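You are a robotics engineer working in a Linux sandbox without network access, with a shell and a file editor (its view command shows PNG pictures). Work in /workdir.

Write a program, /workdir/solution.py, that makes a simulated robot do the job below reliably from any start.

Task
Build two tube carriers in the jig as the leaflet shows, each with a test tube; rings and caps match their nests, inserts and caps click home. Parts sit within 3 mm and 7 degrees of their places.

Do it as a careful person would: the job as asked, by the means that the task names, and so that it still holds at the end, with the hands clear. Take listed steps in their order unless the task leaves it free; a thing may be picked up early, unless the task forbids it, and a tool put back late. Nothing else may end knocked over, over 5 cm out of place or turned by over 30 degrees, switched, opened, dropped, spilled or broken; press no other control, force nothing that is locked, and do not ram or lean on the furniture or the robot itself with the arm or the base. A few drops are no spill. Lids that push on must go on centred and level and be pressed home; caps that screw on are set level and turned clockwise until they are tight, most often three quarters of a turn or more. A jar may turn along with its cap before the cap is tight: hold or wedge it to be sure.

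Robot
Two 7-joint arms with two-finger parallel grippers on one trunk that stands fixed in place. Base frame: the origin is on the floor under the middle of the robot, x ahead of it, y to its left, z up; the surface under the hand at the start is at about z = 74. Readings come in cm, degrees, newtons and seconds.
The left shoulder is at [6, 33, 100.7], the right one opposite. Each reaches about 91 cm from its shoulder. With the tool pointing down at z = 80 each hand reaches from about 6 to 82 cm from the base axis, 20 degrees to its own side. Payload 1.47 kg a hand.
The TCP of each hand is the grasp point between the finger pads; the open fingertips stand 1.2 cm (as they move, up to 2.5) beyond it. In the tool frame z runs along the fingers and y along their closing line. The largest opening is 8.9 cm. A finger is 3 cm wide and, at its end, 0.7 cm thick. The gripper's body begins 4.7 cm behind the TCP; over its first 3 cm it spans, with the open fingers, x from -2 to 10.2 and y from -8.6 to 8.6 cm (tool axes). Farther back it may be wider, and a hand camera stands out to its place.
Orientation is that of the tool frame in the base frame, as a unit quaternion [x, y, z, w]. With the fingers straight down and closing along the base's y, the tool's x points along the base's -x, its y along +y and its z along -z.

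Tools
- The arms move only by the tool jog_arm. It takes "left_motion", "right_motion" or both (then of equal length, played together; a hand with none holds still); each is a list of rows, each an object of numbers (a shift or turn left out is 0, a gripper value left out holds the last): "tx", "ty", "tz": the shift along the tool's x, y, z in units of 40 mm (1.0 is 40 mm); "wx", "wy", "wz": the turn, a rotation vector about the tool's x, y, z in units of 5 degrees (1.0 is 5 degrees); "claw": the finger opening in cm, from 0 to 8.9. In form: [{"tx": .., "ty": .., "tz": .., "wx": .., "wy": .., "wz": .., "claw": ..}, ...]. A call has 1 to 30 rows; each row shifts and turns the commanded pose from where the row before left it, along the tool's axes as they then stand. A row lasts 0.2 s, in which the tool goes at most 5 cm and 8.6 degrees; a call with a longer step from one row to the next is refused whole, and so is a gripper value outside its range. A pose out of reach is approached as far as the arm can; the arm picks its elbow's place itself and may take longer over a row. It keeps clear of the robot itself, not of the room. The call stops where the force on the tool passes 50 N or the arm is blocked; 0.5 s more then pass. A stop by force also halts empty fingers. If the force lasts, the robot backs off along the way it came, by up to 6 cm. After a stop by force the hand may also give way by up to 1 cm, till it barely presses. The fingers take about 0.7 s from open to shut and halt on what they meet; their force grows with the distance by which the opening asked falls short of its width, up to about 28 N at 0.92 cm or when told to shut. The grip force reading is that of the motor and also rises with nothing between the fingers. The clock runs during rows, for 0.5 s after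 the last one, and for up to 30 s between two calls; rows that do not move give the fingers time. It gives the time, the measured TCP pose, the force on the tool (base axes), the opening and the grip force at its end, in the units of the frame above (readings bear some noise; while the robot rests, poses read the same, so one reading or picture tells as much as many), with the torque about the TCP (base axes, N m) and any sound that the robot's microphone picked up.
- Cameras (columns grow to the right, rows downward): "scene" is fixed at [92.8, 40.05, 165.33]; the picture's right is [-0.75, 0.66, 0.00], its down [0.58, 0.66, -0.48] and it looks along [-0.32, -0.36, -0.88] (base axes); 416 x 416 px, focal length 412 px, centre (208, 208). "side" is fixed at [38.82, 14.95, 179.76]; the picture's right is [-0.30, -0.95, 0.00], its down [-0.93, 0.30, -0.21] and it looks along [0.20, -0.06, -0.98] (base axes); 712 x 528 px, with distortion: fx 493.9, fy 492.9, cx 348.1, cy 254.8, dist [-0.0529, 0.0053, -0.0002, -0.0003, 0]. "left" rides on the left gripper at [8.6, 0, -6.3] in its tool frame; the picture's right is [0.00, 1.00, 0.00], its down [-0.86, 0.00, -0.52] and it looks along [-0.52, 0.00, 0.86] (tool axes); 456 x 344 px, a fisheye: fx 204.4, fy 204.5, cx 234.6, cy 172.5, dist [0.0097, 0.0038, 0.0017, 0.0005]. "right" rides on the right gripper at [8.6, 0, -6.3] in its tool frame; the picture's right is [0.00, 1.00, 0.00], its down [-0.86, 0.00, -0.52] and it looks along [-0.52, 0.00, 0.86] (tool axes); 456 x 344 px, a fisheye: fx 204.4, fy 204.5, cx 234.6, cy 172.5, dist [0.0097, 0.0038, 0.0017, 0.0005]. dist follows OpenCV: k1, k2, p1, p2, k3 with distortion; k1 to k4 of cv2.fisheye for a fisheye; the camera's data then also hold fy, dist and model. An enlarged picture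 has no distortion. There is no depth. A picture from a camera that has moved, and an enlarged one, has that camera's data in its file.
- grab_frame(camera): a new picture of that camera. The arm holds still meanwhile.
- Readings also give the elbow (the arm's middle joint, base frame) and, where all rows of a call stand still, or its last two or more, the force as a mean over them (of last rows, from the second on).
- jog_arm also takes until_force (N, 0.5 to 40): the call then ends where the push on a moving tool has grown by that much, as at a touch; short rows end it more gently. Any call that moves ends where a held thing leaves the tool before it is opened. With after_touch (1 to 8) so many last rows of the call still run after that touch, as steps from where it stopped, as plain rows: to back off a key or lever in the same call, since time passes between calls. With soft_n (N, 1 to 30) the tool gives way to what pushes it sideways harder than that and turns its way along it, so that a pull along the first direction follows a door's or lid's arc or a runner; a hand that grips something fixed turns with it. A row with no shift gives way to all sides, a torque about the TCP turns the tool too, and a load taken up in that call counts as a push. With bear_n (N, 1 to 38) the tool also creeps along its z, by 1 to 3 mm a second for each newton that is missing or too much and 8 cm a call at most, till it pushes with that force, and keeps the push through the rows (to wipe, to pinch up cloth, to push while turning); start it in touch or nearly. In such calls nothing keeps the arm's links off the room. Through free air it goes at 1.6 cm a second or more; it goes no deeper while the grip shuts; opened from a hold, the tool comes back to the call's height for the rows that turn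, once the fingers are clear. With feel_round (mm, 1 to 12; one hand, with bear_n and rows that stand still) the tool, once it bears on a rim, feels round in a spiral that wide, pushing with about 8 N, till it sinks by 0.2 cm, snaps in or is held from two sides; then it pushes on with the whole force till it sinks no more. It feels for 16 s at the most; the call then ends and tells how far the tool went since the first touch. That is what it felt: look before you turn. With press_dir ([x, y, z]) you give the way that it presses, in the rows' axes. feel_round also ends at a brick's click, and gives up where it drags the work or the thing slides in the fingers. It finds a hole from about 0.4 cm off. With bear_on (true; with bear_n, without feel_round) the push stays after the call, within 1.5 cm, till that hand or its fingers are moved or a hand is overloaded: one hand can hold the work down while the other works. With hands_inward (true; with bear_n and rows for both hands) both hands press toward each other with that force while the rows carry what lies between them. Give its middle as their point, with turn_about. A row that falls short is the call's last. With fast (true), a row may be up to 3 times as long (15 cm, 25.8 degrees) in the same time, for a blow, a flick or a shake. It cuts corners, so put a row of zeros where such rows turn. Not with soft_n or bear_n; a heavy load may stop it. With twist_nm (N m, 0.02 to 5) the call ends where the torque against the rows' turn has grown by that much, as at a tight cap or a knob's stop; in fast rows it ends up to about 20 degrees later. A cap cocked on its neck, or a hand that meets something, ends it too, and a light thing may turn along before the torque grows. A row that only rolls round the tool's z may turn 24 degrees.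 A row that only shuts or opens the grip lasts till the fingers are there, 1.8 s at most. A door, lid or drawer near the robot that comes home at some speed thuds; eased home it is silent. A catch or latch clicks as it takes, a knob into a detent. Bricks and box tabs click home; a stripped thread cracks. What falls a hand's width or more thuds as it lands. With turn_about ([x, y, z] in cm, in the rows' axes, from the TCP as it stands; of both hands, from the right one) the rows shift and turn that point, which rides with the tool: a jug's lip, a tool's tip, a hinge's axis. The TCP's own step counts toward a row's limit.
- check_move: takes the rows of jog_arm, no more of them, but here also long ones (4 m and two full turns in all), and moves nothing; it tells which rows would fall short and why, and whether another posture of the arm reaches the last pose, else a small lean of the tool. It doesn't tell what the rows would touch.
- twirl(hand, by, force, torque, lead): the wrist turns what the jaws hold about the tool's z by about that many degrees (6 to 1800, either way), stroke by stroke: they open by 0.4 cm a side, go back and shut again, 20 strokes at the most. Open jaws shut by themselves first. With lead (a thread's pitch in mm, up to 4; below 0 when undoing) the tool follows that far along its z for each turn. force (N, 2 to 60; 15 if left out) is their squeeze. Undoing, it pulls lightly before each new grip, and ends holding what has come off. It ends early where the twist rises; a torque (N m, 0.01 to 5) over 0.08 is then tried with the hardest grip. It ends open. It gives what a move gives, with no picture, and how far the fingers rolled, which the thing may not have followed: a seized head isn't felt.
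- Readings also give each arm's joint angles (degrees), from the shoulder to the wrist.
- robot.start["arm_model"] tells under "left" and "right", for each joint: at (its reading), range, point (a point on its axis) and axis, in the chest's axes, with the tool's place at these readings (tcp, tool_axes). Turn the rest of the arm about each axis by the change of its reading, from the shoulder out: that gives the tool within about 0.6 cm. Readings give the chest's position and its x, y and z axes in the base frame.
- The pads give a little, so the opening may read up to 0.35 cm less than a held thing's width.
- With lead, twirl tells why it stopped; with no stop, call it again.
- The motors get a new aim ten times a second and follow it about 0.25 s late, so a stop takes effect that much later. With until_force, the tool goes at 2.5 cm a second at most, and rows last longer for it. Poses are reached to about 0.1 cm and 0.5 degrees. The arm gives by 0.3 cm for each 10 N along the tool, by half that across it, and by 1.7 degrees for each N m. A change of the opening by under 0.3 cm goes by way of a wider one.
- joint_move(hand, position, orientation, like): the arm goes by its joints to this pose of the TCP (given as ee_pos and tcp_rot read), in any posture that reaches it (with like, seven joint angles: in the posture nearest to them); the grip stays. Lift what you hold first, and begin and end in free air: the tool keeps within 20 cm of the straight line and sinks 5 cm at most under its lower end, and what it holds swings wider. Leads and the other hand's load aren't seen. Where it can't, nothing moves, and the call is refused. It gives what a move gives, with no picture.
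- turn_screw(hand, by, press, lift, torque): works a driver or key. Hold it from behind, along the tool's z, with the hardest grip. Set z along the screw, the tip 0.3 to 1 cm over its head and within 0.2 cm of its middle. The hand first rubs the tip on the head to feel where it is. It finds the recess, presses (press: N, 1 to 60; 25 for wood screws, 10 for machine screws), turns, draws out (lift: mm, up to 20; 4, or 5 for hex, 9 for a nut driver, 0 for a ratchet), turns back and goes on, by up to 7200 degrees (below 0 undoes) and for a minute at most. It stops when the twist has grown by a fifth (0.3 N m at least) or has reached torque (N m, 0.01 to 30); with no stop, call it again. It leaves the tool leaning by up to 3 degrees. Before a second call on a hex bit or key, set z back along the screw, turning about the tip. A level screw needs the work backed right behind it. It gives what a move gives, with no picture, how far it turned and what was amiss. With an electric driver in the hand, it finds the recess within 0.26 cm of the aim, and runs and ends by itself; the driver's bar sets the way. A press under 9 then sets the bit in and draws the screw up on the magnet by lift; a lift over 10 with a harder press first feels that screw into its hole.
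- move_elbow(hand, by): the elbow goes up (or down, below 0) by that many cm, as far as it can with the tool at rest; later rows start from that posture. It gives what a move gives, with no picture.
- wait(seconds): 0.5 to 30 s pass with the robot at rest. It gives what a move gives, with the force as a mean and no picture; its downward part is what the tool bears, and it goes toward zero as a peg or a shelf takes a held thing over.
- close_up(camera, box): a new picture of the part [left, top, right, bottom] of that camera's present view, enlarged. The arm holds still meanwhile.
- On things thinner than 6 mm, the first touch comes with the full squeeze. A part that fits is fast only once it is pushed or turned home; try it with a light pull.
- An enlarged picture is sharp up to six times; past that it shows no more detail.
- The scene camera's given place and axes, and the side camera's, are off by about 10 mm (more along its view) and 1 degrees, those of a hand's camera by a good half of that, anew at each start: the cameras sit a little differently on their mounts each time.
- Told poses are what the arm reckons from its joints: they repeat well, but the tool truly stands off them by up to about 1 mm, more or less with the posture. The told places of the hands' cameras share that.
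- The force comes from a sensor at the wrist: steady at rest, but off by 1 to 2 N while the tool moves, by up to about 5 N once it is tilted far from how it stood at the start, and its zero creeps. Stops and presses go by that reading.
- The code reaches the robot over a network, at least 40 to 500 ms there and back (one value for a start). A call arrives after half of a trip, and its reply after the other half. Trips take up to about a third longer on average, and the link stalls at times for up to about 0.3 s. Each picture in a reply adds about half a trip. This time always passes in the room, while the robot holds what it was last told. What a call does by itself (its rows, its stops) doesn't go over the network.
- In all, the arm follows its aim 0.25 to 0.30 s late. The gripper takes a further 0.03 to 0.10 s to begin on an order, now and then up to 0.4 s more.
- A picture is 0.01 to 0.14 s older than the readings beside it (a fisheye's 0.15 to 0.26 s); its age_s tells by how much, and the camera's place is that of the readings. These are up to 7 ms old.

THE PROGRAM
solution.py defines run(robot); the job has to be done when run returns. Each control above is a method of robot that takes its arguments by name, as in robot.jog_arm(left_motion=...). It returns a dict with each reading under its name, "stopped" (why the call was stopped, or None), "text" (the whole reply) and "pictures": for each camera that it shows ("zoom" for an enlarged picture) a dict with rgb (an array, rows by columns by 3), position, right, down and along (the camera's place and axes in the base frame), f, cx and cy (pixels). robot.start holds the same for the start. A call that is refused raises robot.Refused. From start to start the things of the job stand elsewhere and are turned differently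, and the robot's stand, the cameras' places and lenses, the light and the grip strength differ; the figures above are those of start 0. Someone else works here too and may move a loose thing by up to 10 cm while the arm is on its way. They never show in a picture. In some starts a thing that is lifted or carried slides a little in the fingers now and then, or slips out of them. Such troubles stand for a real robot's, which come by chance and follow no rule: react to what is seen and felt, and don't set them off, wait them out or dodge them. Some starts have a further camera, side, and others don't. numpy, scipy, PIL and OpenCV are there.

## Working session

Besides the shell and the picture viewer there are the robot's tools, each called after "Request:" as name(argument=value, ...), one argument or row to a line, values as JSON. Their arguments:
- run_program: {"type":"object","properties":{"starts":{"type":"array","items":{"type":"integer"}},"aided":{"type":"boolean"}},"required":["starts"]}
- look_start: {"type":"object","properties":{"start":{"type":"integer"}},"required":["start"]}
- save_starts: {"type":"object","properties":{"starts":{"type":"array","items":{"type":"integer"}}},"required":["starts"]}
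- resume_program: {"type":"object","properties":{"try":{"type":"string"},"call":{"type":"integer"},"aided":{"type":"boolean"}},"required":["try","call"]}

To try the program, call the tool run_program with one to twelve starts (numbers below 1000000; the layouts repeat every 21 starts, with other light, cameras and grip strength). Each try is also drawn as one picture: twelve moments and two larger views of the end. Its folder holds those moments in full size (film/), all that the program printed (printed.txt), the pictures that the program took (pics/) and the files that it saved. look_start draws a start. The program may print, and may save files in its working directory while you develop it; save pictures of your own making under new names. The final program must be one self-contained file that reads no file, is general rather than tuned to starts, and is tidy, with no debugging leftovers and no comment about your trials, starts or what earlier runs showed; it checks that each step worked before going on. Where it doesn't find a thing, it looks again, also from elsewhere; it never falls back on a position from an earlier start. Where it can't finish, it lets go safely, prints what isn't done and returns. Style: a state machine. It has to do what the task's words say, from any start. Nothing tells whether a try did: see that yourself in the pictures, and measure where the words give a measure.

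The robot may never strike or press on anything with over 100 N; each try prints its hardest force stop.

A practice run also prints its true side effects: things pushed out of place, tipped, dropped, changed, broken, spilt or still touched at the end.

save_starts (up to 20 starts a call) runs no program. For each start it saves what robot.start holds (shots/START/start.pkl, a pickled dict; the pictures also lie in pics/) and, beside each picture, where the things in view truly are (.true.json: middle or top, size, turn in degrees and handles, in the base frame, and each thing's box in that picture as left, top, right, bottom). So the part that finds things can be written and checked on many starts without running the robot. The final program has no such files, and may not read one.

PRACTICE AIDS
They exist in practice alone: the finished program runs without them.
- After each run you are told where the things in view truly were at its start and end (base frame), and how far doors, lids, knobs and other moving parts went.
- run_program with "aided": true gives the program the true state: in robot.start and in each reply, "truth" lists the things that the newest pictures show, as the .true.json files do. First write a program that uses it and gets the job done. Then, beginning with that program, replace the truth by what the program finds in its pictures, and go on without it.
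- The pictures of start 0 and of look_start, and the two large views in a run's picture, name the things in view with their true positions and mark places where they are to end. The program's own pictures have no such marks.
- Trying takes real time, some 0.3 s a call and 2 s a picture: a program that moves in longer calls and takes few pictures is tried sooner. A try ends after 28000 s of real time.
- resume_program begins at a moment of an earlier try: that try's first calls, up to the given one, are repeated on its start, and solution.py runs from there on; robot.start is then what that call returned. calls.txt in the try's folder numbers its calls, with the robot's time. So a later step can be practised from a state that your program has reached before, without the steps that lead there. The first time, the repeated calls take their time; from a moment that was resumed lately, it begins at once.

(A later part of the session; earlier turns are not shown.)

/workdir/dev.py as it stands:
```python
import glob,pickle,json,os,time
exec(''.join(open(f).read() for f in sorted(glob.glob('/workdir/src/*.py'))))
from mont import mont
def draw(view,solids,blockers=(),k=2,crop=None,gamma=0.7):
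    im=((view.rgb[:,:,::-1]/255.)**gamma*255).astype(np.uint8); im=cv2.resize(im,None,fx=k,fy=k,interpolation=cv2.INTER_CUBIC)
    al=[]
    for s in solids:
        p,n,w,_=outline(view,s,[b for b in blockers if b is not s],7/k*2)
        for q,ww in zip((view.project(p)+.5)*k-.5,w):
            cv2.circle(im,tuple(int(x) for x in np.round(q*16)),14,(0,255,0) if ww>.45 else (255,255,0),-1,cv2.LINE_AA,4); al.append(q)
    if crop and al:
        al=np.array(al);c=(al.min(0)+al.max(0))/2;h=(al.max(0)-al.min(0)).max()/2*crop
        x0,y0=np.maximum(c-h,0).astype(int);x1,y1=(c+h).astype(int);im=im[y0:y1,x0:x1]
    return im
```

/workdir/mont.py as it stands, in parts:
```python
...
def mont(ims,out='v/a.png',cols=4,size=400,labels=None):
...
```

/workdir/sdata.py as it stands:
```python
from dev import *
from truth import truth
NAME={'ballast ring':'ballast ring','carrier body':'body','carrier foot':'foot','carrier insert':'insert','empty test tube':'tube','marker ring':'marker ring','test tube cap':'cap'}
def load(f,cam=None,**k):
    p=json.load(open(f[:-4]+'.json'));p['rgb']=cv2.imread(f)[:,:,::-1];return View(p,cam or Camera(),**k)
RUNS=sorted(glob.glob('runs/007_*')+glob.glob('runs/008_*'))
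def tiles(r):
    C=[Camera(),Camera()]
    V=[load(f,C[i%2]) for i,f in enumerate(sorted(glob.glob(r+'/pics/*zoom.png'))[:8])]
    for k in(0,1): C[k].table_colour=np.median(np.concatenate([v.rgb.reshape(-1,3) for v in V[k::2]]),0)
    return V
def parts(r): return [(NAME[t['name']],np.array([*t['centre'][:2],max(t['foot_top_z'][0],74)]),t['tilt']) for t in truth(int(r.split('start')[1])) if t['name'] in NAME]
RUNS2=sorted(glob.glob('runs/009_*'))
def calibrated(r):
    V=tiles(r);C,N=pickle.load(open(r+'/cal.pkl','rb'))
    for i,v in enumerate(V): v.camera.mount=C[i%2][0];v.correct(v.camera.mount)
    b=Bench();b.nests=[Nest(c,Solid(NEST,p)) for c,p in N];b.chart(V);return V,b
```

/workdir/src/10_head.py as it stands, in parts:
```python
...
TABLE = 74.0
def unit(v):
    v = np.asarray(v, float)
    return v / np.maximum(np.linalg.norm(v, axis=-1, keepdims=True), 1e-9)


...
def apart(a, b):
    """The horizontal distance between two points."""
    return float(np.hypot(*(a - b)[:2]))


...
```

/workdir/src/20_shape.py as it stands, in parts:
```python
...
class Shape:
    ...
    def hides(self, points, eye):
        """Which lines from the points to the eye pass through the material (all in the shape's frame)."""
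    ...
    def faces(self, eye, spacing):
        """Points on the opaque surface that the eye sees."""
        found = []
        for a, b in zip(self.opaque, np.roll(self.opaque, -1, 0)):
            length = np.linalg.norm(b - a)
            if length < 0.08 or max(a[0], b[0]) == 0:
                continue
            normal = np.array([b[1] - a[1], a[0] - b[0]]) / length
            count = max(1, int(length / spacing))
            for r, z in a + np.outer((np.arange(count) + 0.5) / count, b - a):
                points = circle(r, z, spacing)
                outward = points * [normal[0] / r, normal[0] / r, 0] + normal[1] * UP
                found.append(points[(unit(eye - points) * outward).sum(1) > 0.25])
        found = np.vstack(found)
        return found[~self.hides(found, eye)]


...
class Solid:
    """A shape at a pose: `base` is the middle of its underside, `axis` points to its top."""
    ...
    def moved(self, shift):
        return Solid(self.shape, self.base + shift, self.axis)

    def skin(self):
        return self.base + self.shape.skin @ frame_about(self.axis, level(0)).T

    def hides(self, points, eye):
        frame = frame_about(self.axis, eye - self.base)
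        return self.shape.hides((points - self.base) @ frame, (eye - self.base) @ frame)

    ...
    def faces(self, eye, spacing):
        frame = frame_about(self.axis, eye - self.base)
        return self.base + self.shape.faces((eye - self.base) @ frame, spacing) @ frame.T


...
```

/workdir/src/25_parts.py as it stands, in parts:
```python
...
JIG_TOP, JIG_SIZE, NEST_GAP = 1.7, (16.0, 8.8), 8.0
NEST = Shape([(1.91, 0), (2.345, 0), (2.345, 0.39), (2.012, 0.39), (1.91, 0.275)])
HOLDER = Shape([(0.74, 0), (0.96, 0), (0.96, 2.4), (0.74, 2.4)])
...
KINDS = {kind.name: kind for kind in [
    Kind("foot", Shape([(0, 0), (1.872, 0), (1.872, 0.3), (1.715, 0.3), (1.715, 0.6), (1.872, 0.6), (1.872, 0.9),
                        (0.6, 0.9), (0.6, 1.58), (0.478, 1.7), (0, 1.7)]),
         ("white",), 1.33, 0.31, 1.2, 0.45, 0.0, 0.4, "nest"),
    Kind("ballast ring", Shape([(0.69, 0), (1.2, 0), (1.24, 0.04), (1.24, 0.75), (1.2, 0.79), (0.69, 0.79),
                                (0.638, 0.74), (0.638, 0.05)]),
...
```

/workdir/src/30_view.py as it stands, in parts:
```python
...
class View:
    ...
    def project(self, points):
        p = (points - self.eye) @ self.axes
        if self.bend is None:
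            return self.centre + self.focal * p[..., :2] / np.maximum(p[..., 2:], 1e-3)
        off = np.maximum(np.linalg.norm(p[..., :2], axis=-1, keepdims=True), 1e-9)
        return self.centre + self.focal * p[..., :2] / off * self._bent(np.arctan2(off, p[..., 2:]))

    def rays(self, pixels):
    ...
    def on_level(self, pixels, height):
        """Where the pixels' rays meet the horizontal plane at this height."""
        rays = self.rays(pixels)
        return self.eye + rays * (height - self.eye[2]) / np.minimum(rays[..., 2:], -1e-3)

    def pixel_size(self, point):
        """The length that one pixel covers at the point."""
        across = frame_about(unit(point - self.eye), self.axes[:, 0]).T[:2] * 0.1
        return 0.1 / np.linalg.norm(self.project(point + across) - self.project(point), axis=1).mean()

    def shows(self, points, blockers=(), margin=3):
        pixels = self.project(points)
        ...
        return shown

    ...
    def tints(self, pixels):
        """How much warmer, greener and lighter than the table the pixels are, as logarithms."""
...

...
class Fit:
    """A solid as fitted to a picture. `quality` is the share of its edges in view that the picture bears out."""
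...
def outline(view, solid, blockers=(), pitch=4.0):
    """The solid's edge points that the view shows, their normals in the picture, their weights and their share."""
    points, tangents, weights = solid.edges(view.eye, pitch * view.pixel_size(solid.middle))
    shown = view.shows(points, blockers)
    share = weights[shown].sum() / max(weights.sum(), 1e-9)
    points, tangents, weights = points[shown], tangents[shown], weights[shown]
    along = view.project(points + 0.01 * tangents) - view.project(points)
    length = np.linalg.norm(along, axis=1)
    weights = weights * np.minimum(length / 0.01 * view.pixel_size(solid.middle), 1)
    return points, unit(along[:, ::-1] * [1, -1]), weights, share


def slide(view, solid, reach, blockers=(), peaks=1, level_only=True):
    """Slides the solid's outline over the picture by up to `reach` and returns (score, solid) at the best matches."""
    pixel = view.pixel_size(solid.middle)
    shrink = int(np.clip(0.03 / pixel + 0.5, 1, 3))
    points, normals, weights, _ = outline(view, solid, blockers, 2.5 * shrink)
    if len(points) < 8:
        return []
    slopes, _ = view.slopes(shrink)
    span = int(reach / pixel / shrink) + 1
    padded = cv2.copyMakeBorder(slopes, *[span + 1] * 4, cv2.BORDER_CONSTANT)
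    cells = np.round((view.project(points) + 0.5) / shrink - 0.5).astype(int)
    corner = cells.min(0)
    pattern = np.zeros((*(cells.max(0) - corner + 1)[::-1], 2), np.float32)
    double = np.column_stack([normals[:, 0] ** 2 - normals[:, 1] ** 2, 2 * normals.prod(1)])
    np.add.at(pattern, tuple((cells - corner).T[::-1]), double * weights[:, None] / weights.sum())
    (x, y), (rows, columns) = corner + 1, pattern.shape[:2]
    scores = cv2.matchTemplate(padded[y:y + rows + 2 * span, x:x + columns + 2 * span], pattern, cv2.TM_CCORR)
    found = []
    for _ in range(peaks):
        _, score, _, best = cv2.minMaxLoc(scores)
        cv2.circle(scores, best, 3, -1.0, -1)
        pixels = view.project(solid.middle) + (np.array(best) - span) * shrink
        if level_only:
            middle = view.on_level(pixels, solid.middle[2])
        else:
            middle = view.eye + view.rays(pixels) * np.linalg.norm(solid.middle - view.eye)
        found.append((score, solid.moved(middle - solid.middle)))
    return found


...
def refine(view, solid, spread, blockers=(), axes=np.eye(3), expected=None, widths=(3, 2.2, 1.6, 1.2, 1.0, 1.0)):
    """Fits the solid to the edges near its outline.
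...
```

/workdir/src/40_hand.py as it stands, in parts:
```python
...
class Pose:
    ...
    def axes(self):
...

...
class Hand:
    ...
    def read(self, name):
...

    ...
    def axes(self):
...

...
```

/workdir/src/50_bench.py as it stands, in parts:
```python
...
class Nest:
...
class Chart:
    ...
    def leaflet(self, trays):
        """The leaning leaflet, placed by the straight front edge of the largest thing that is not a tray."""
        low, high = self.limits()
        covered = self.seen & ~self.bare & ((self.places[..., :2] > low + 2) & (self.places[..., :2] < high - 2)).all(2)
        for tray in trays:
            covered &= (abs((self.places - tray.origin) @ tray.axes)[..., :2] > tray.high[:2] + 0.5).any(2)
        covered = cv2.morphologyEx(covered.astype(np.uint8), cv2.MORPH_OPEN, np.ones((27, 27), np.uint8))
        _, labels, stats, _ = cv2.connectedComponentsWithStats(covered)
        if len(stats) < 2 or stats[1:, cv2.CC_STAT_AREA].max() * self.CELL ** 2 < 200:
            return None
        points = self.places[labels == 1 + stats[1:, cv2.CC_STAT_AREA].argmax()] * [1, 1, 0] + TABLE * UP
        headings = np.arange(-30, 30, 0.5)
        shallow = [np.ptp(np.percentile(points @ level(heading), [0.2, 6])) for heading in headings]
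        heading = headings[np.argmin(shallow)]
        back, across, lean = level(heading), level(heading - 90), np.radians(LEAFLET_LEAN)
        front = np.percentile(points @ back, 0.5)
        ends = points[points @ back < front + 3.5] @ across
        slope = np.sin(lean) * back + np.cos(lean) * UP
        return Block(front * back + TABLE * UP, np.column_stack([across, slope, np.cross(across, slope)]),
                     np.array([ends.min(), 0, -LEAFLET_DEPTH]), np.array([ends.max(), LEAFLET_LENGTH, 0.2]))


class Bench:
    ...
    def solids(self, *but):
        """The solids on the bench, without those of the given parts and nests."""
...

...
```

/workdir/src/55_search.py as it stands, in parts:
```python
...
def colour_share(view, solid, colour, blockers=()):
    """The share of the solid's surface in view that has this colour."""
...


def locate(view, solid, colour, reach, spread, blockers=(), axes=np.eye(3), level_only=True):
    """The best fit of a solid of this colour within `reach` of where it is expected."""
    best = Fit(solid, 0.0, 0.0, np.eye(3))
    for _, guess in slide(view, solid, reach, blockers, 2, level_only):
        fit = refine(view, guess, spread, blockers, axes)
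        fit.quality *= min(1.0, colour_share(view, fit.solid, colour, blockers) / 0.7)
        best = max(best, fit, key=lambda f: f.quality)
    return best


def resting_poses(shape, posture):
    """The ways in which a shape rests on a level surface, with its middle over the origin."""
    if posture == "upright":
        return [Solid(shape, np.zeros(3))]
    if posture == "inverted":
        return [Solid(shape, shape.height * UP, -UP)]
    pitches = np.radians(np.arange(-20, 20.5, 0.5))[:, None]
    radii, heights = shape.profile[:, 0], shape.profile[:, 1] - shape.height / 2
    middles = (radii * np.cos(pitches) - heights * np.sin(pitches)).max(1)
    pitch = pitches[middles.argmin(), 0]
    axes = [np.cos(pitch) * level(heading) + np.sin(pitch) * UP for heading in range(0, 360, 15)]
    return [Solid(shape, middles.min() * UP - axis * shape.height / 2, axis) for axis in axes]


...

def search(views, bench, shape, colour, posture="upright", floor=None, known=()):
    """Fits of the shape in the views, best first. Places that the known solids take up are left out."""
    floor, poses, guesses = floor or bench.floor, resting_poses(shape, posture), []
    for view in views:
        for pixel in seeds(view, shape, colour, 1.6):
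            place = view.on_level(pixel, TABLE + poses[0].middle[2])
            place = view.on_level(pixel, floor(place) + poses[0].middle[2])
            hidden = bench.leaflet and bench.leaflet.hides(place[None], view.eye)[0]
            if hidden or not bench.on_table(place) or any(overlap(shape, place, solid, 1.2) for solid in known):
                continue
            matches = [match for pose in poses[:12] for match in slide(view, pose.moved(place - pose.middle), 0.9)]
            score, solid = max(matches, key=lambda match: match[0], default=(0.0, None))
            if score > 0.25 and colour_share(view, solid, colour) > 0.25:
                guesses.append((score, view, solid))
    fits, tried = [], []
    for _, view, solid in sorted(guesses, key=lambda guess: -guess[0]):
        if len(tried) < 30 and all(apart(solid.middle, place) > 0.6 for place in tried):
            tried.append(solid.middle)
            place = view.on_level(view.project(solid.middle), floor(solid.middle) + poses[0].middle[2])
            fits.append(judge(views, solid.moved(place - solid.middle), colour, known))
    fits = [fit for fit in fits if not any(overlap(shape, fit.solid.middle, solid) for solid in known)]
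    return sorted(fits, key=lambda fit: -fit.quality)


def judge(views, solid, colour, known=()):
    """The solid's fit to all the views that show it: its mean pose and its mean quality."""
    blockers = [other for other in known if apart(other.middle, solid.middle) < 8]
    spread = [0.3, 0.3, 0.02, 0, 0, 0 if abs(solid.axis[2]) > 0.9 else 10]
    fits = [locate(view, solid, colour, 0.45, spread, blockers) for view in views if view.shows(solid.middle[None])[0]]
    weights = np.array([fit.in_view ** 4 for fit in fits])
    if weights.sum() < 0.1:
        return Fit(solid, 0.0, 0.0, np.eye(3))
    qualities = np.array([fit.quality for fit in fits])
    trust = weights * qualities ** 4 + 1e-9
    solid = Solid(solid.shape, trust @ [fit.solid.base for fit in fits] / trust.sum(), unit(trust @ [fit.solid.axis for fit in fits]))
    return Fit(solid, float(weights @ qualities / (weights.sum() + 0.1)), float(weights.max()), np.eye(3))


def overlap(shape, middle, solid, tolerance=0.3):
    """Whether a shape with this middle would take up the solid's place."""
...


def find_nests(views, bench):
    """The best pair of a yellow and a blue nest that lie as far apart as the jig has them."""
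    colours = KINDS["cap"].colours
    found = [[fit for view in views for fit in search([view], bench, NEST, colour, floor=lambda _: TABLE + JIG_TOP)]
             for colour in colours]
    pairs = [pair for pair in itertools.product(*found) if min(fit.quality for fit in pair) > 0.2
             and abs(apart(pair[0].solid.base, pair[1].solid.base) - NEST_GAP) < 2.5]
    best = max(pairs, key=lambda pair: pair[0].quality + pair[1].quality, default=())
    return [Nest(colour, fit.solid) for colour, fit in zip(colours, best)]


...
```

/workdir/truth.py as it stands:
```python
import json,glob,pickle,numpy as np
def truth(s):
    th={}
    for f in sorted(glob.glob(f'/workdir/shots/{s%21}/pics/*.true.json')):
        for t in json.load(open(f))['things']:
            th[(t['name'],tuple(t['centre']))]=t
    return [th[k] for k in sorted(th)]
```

View /workdir/v/a.png

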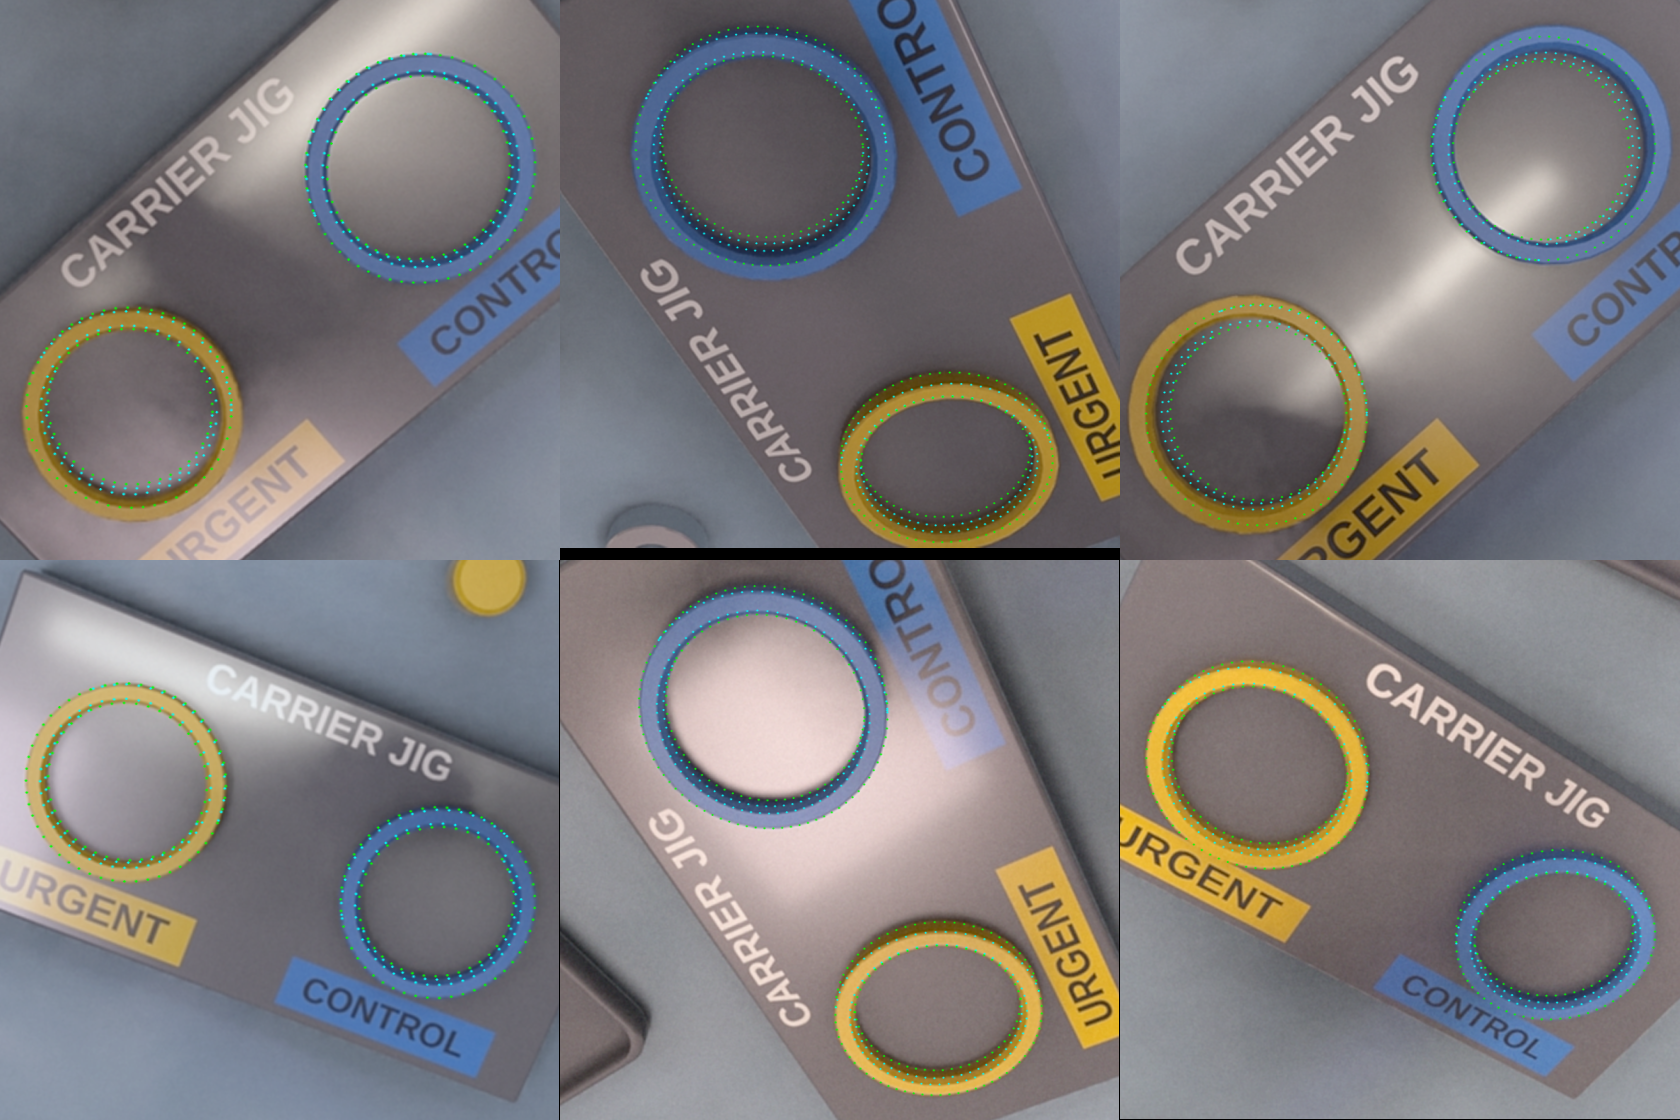

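```bash
cd /workdir && python3 - <<'E'
p='src/55_search.py';s=open(p).read()
a=s.index('def locate(');b=s.index('def resting_poses')
s=s[:a]+'''def standing_out(view, solid):
    """The share of the solid's surroundings in the picture whose colour differs from that of its surface."""
    hull = cv2.convexHull(view.project(solid.skin()).astype(np.float32))[:, 0]
    around = np.vstack([np.linspace(a, b, int(np.linalg.norm(b - a)) + 1) for a, b in zip(hull, np.roll(hull, -1, 0))])
    around += unit(around - hull.mean(0)) * 0.35 / view.pixel_size(solid.middle)
    own = np.median(view.tints(view.project(solid.faces(view.eye, 0.25))), axis=1)
    unlike = abs(np.transpose(view.tints(around)) - own) > [0.06 + 0.4 * abs(own[0] - 0.1), 0.15, 0.08 + 2 * abs(own[0] - 0.22)]
    return float(unlike.any(1).mean())


def locate(view, solid, colour, reach, spread, blockers=(), axes=np.eye(3), depths=(0,)):
    """The best fit of a solid of this colour within `reach` of where it is expected, tried at each depth."""
    best, ray = Fit(solid, 0.0, 0.0, np.eye(3)), unit(solid.middle - view.eye)
    for depth in depths:
        for _, guess in slide(view, solid.moved(depth * ray), reach, blockers, 2):
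            fit = refine(view, guess, spread, blockers, axes)
            fit.quality *= min(1.0, colour_share(view, fit.solid, colour, blockers) / 0.7)
            best = max(best, fit, key=lambda f: f.quality)
    return best


'''+s[b:]
s=s.replace('floor=None, known=()):','floor=None, known=(), depths=(0,)):')
s=s.replace('''colour, known))
    fits = [fit''','''colour, known, depths))
    fits = [fit''').replace('def judge(views, solid, colour, known=()):','def judge(views, solid, colour, known=(), depths=(0,)):')
s=s.replace('''    spread = [0.3, 0.3, 0.02, 0, 0, 0 if abs(solid.axis[2]) > 0.9 else 10]
    fits = [locate(view, solid, colour, 0.45, spread, blockers) for view in views if view.shows(solid.middle[None])[0]]
''','''    spread = [0.3, 0.3, 0.02 + max(depths) / 2, 0, 0, 0 if abs(solid.axis[2]) > 0.9 else 10]
    views = [view for view in views if view.shows(solid.middle[None])[0]]
    fits = [locate(view, solid, colour, 0.5, spread, blockers, depths=depths) for view in views]
''').replace('''    qualities = np.array([fit.quality for fit in fits])''','''    qualities = np.array([fit.quality * (0.4 + 0.6 * standing_out(view, fit.solid)) for view, fit in zip(views, fits)])''')
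s=s.replace('''    found = [[fit for view in views for fit in search([view], bench, NEST, colour, floor=lambda _: TABLE + JIG_TOP)]
             for colour in colours]
''','''    found = [[fit for view in views
              for fit in search([view], bench, NEST, colour, floor=lambda _: TABLE + JIG_TOP, depths=(-1.5, 0, 1.5))]
             for colour in colours]
''').replace("[Nest(colour, fit.solid) for","[Nest(colour, Solid(NEST, np.array([*fit.solid.base[:2], TABLE + JIG_TOP]))) for")
open(p,'w').write(s)
p='src/30_view.py';s=open(p).read()
s=s.replace('''    return points, unit(along[:, ::-1] * [1, -1]), weights, share
''','''    normals = unit(along[:, ::-1] * [1, -1])
    alike = (normals @ normals.T) ** 8 @ weights
    return points, normals, weights * (alike.mean() / (alike + 1e-9)) ** 0.8 if len(points) else weights, share
''').replace('peaks=1, level_only=True):','peaks=1):').replace('''        if level_only:
            middle = view.on_level(pixels, solid.middle[2])
        else:
            middle = view.eye + view.rays(pixels) * np.linalg.norm(solid.middle - view.eye)
        found.append((score, solid.moved(middle - solid.middle)))''','''        found.append((score, solid.moved(view.on_level(pixels, solid.middle[2]) - solid.middle)))''')
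open(p,'w').write(s)
p='src/50_bench.py';s=open(p).read()
s=s.replace('''        covered = cv2.morphologyEx(covered.astype(np.uint8), cv2.MORPH_OPEN,''','''        covered = cv2.morphologyEx(covered.astype(np.uint8), cv2.MORPH_CLOSE, np.ones((5, 5), np.uint8))
        covered = cv2.morphologyEx(covered, cv2.MORPH_OPEN,''')
open(p,'w').write(s)
E
cat > t.py <<'E'
from sdata import *
import sys
k0=int(sys.argv[1]);ims=[];lab=[]
for r in RUNS2[k0::2]:
    V,b=calibrated(r);P=parts(r);t0=time.time();out=[];errs=[]
    known=b.solids()
    for name,shape,colour,n in [(k,KINDS[k].shape,c,2//len(KINDS[k].colours)) for k in('insert','marker ring','cap','body','foot') for c in KINDS[k].colours]+[('holder',HOLDER,'black',2)]+[(k,KINDS[k].shape,KINDS[k].colours[0],2) for k in('ballast ring','tube')]:
        F=search(V,b,shape,colour,known=known);G=[]
        for f in F:
            if not any(overlap(shape,f.solid.middle,g.solid) for g in G):G.append(f)
        s=''
        for f in G[:n+1]:
            d=min([apart(f.solid.base,p) for k,p,_ in P if k==name] or [0]);s+=('%d '%(f.quality*100)) if d<.8 else '(%d) '%(f.quality*100)
            if d<.8:errs.append(d)
            if name=='tube' and (d>.8 or f.quality<.5):
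                v=min([v for v in V if v.shows(f.solid.middle[None])[0]],key=lambda v:apart(v.eye,f.solid.base));ims.append(draw(v,[f.solid],k=3,crop=1.8));lab.append('%s %d %d'%(r[-2:],f.quality*100,d<.8))
        known+=[f.solid for f in G[:n] if f.quality>.3];out.append(name[:3]+' '+s)
    L=b.leaflet
    print(r[9:],'|'.join(out),'err %.2f'%max(errs),round(time.time()-t0),[(L.origin+L.axes[:,0]*x).round()[:2].tolist() for x in(L.low[0],L.high[0])],len(b.trays))
pickle.dump((ims,lab),open(f'/tmp/i{k0}.pkl','wb'))
E
export OMP_NUM_THREADS=1; python3 t.py 0 > /tmp/a & python3 t.py 1 > /tmp/b; wait; cat /tmp/a /tmp/b; python3 -c "
import pickle;from mont import mont
a,b=[pickle.load(open(f'/tmp/i{k}.pkl','rb')) for k in(0,1)];mont(a[0]+b[0],cols=7,size=180,labels=a[1]+b[1])"
```

```text
Traceback (most recent call last):
  File "/workdir/t.py", line 8, in <module>
    F=search(V,b,shape,colour,known=known);G=[]
  File "<string>", line 924, in search
  File "<string>", line 938, in judge
  File "<string>", line 863, in standing_out
  File "<string>", line 366, in tints
  File "<string>", line 361, in sample
cv2.error: OpenCV(4.12.0) /io/opencv/modules/imgproc/src/imgwarp.cpp:1703: error: (-215:Assertion failed) !_map1.empty() in function 'remap'

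Traceback (most recent call last):
  File "/workdir/t.py", line 8, in <module>
    F=search(V,b,shape,colour,known=known);G=[]
  File "<string>", line 924, in search
  File "<string>", line 938, in judge
  File "<string>", line 863, in standing_out
  File "<string>", line 366, in tints
  File "<string>", line 361, in sample
cv2.error: OpenCV(4.12.0) /io/opencv/modules/imgproc/src/imgwarp.cpp:1703: error: (-215:Assertion failed) !_map1.empty() in function 'remap'

Traceback (most recent call last):
  File "<string>", line 3, in <module>
    a,b=[pickle.load(open(f'/tmp/i{k}.pkl','rb')) for k in(0,1)];mont(a[0]+b[0],cols=7,size=180,labels=a[1]+b[1])
                     ~~~~^^^^^^^^^^^^^^^^^^^^^^^
FileNotFoundError: [Errno 2] No such file or directory: '/tmp/i0.pkl'
```

View /workdir/v/a.png

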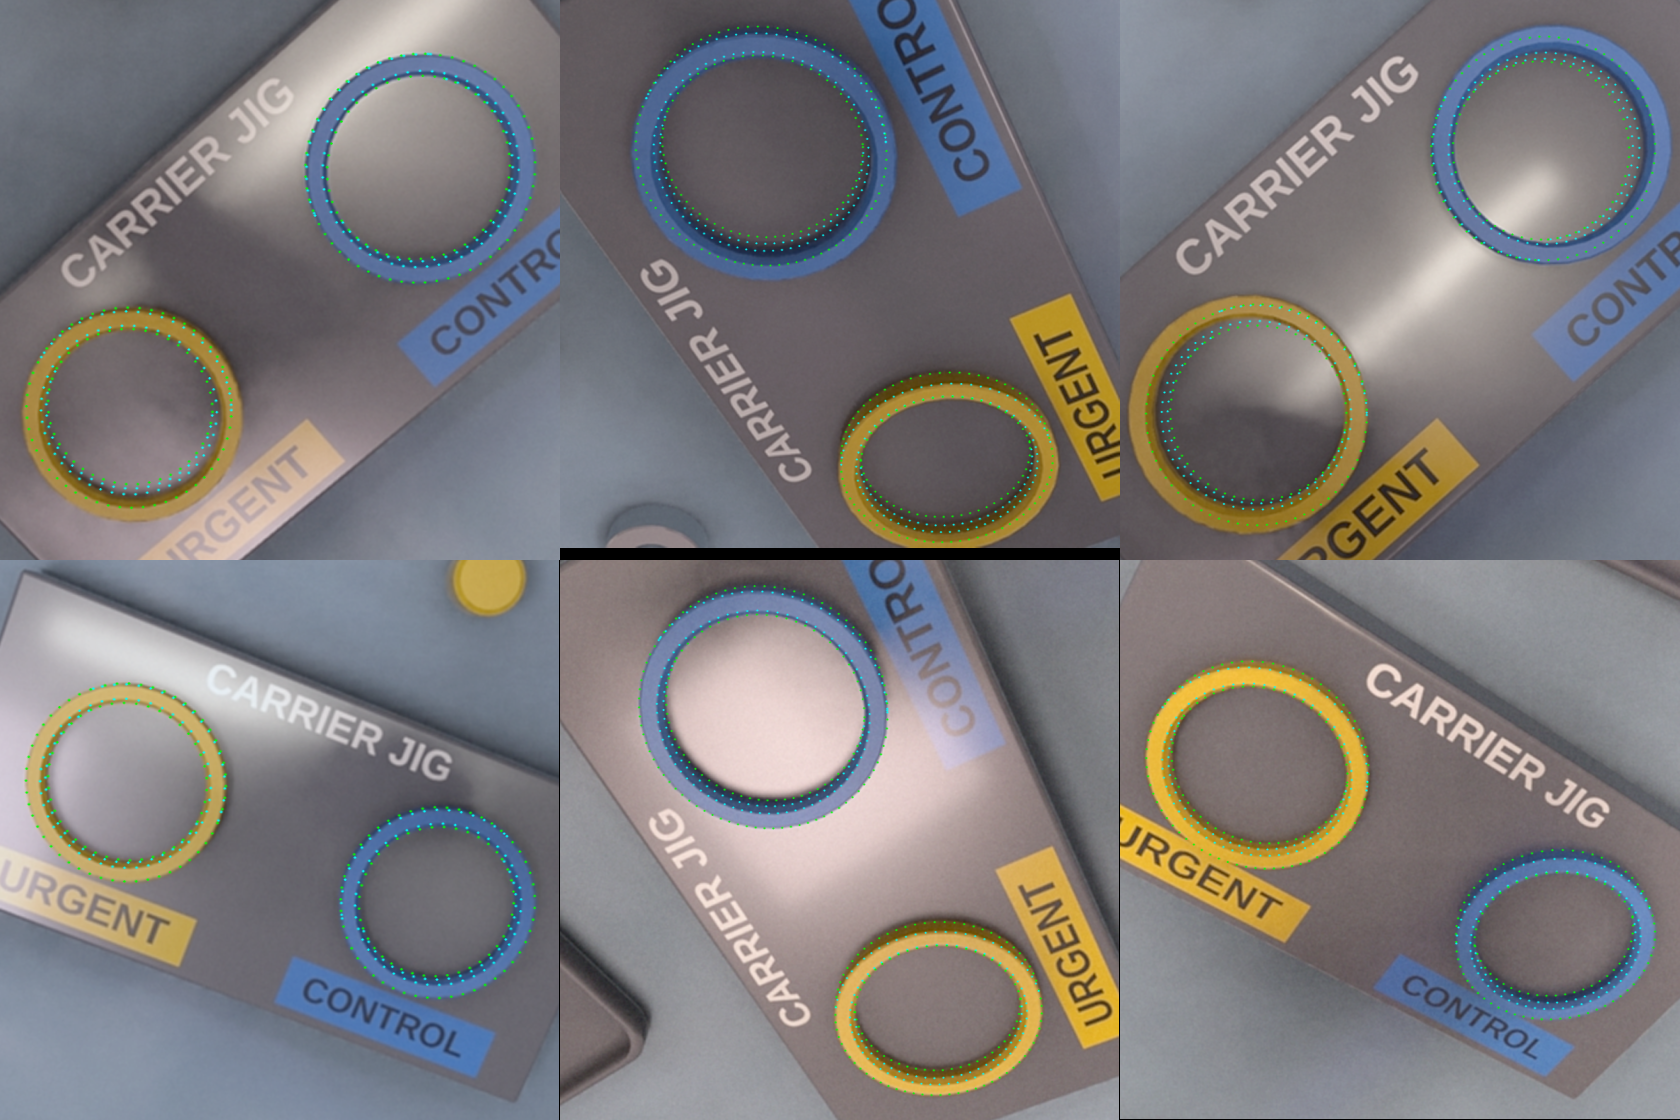

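```bash
cd /workdir && python3 - <<'E'
p='src/20_shape.py';s=open(p).read()
s=s.replace('''                found.append(points[(unit(eye - points) * outward).sum(1) > 0.25])
        found = np.vstack(found)
        return found[~self.hides(found, eye)]''','''                found.append(np.column_stack([points, (unit(eye - points) * outward).sum(1)]))
        found = np.vstack(found)
        found = found[~self.hides(found[:, :3], eye)]
        return found[found[:, 3] >= min(0.25, np.percentile(found[:, 3], 75)), :3]''')
open(p,'w').write(s)
E
export OMP_NUM_THREADS=1; python3 t.py 0 > /tmp/a & python3 t.py 1 > /tmp/b; wait; cat /tmp/a /tmp/b; python3 -c "
import pickle;from mont import mont
a,b=[pickle.load(open(f'/tmp/i{k}.pkl','rb')) for k in(0,1)];mont(a[0]+b[0],cols=7,size=180,labels=a[1]+b[1])"
```

```text
start24 ins 77 75 (1) |mar 57 |mar 56 |cap 69 (40) |cap 72 (40) |bod 70 64 (34) |foo 67 60 (29) |hol 60 53 38 |bal 79 78 (35) |tub 70 63 (42)  err 0.35 41 [[73.0, 23.0], [72.0, -21.0]] 2
start28 ins 72 70 |mar 67 |mar 65 |cap 65 (36) |cap 71 (33) |bod 62 55 (31) |foo 61 59 (39) |hol 57 54 26 |bal 75 74 (27) |tub 62 46 (32)  err 0.64 39 [[75.0, 8.0], [72.0, -34.0]] 2
start31 ins 71 67 |mar 63 |mar 58 |cap 74 (41) |cap 65 (15) |bod 72 60 (36) |foo 65 63 (22) |hol 48 45 27 |bal 78 71 (38) |tub 69 68 (37)  err 0.22 40 [[82.0, 10.0], [77.0, -31.0]] 2
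start36 ins 71 66 |mar 67 (4) |mar 58 |cap 54 (41) |cap 74 (41) |bod 71 71 (34) |foo 66 56 (37) |hol 57 57 28 |bal 81 73 (37) |tub 73 68 (39)  err 0.21 44 [[72.0, 14.0], [75.0, -28.0]] 2
start26 ins 78 77 (2) |mar 63 (23) |mar 75 |cap 72 (45) |cap 75 (42) |bod 70 64 (35) |foo 66 64 (27) |hol 59 59 37 |bal 82 77 (38) |tub 61 41 (38)  err 0.15 47 [[83.0, 21.0], [87.0, -22.0]] 2
start29 ins 69 67 |mar 60 (18) |mar 60 |cap 70 (47) |cap 76 (45) |bod 70 69 (33) |foo 66 66 (28) |hol 57 55 28 |bal 76 76 (32) |tub 70 67 (43)  err 0.42 41 [[81.0, 17.0], [79.0, -27.0]] 2
start33 ins 74 74 (4) |mar 62 |mar 59 (6) |cap 71 (36) |cap 68 (37) |bod 69 65 (37) |foo 78 67 (27) |hol 57 51 30 |bal 77 75 (35) |tub 60 39 (36)  err 0.43 40 [[76.0, 16.0], [73.0, -27.0]] 2
start37 ins 74 70 |mar 66 (7) |mar 56 (4) |cap 67 (30) |cap 66 (37) |bod 70 66 (41) |foo 72 65 (29) |hol 54 51 33 |bal 85 77 (23) |tub 63 54 (39)  err 0.36 41 [[70.0, 26.0], [71.0, -18.0]] 2
```

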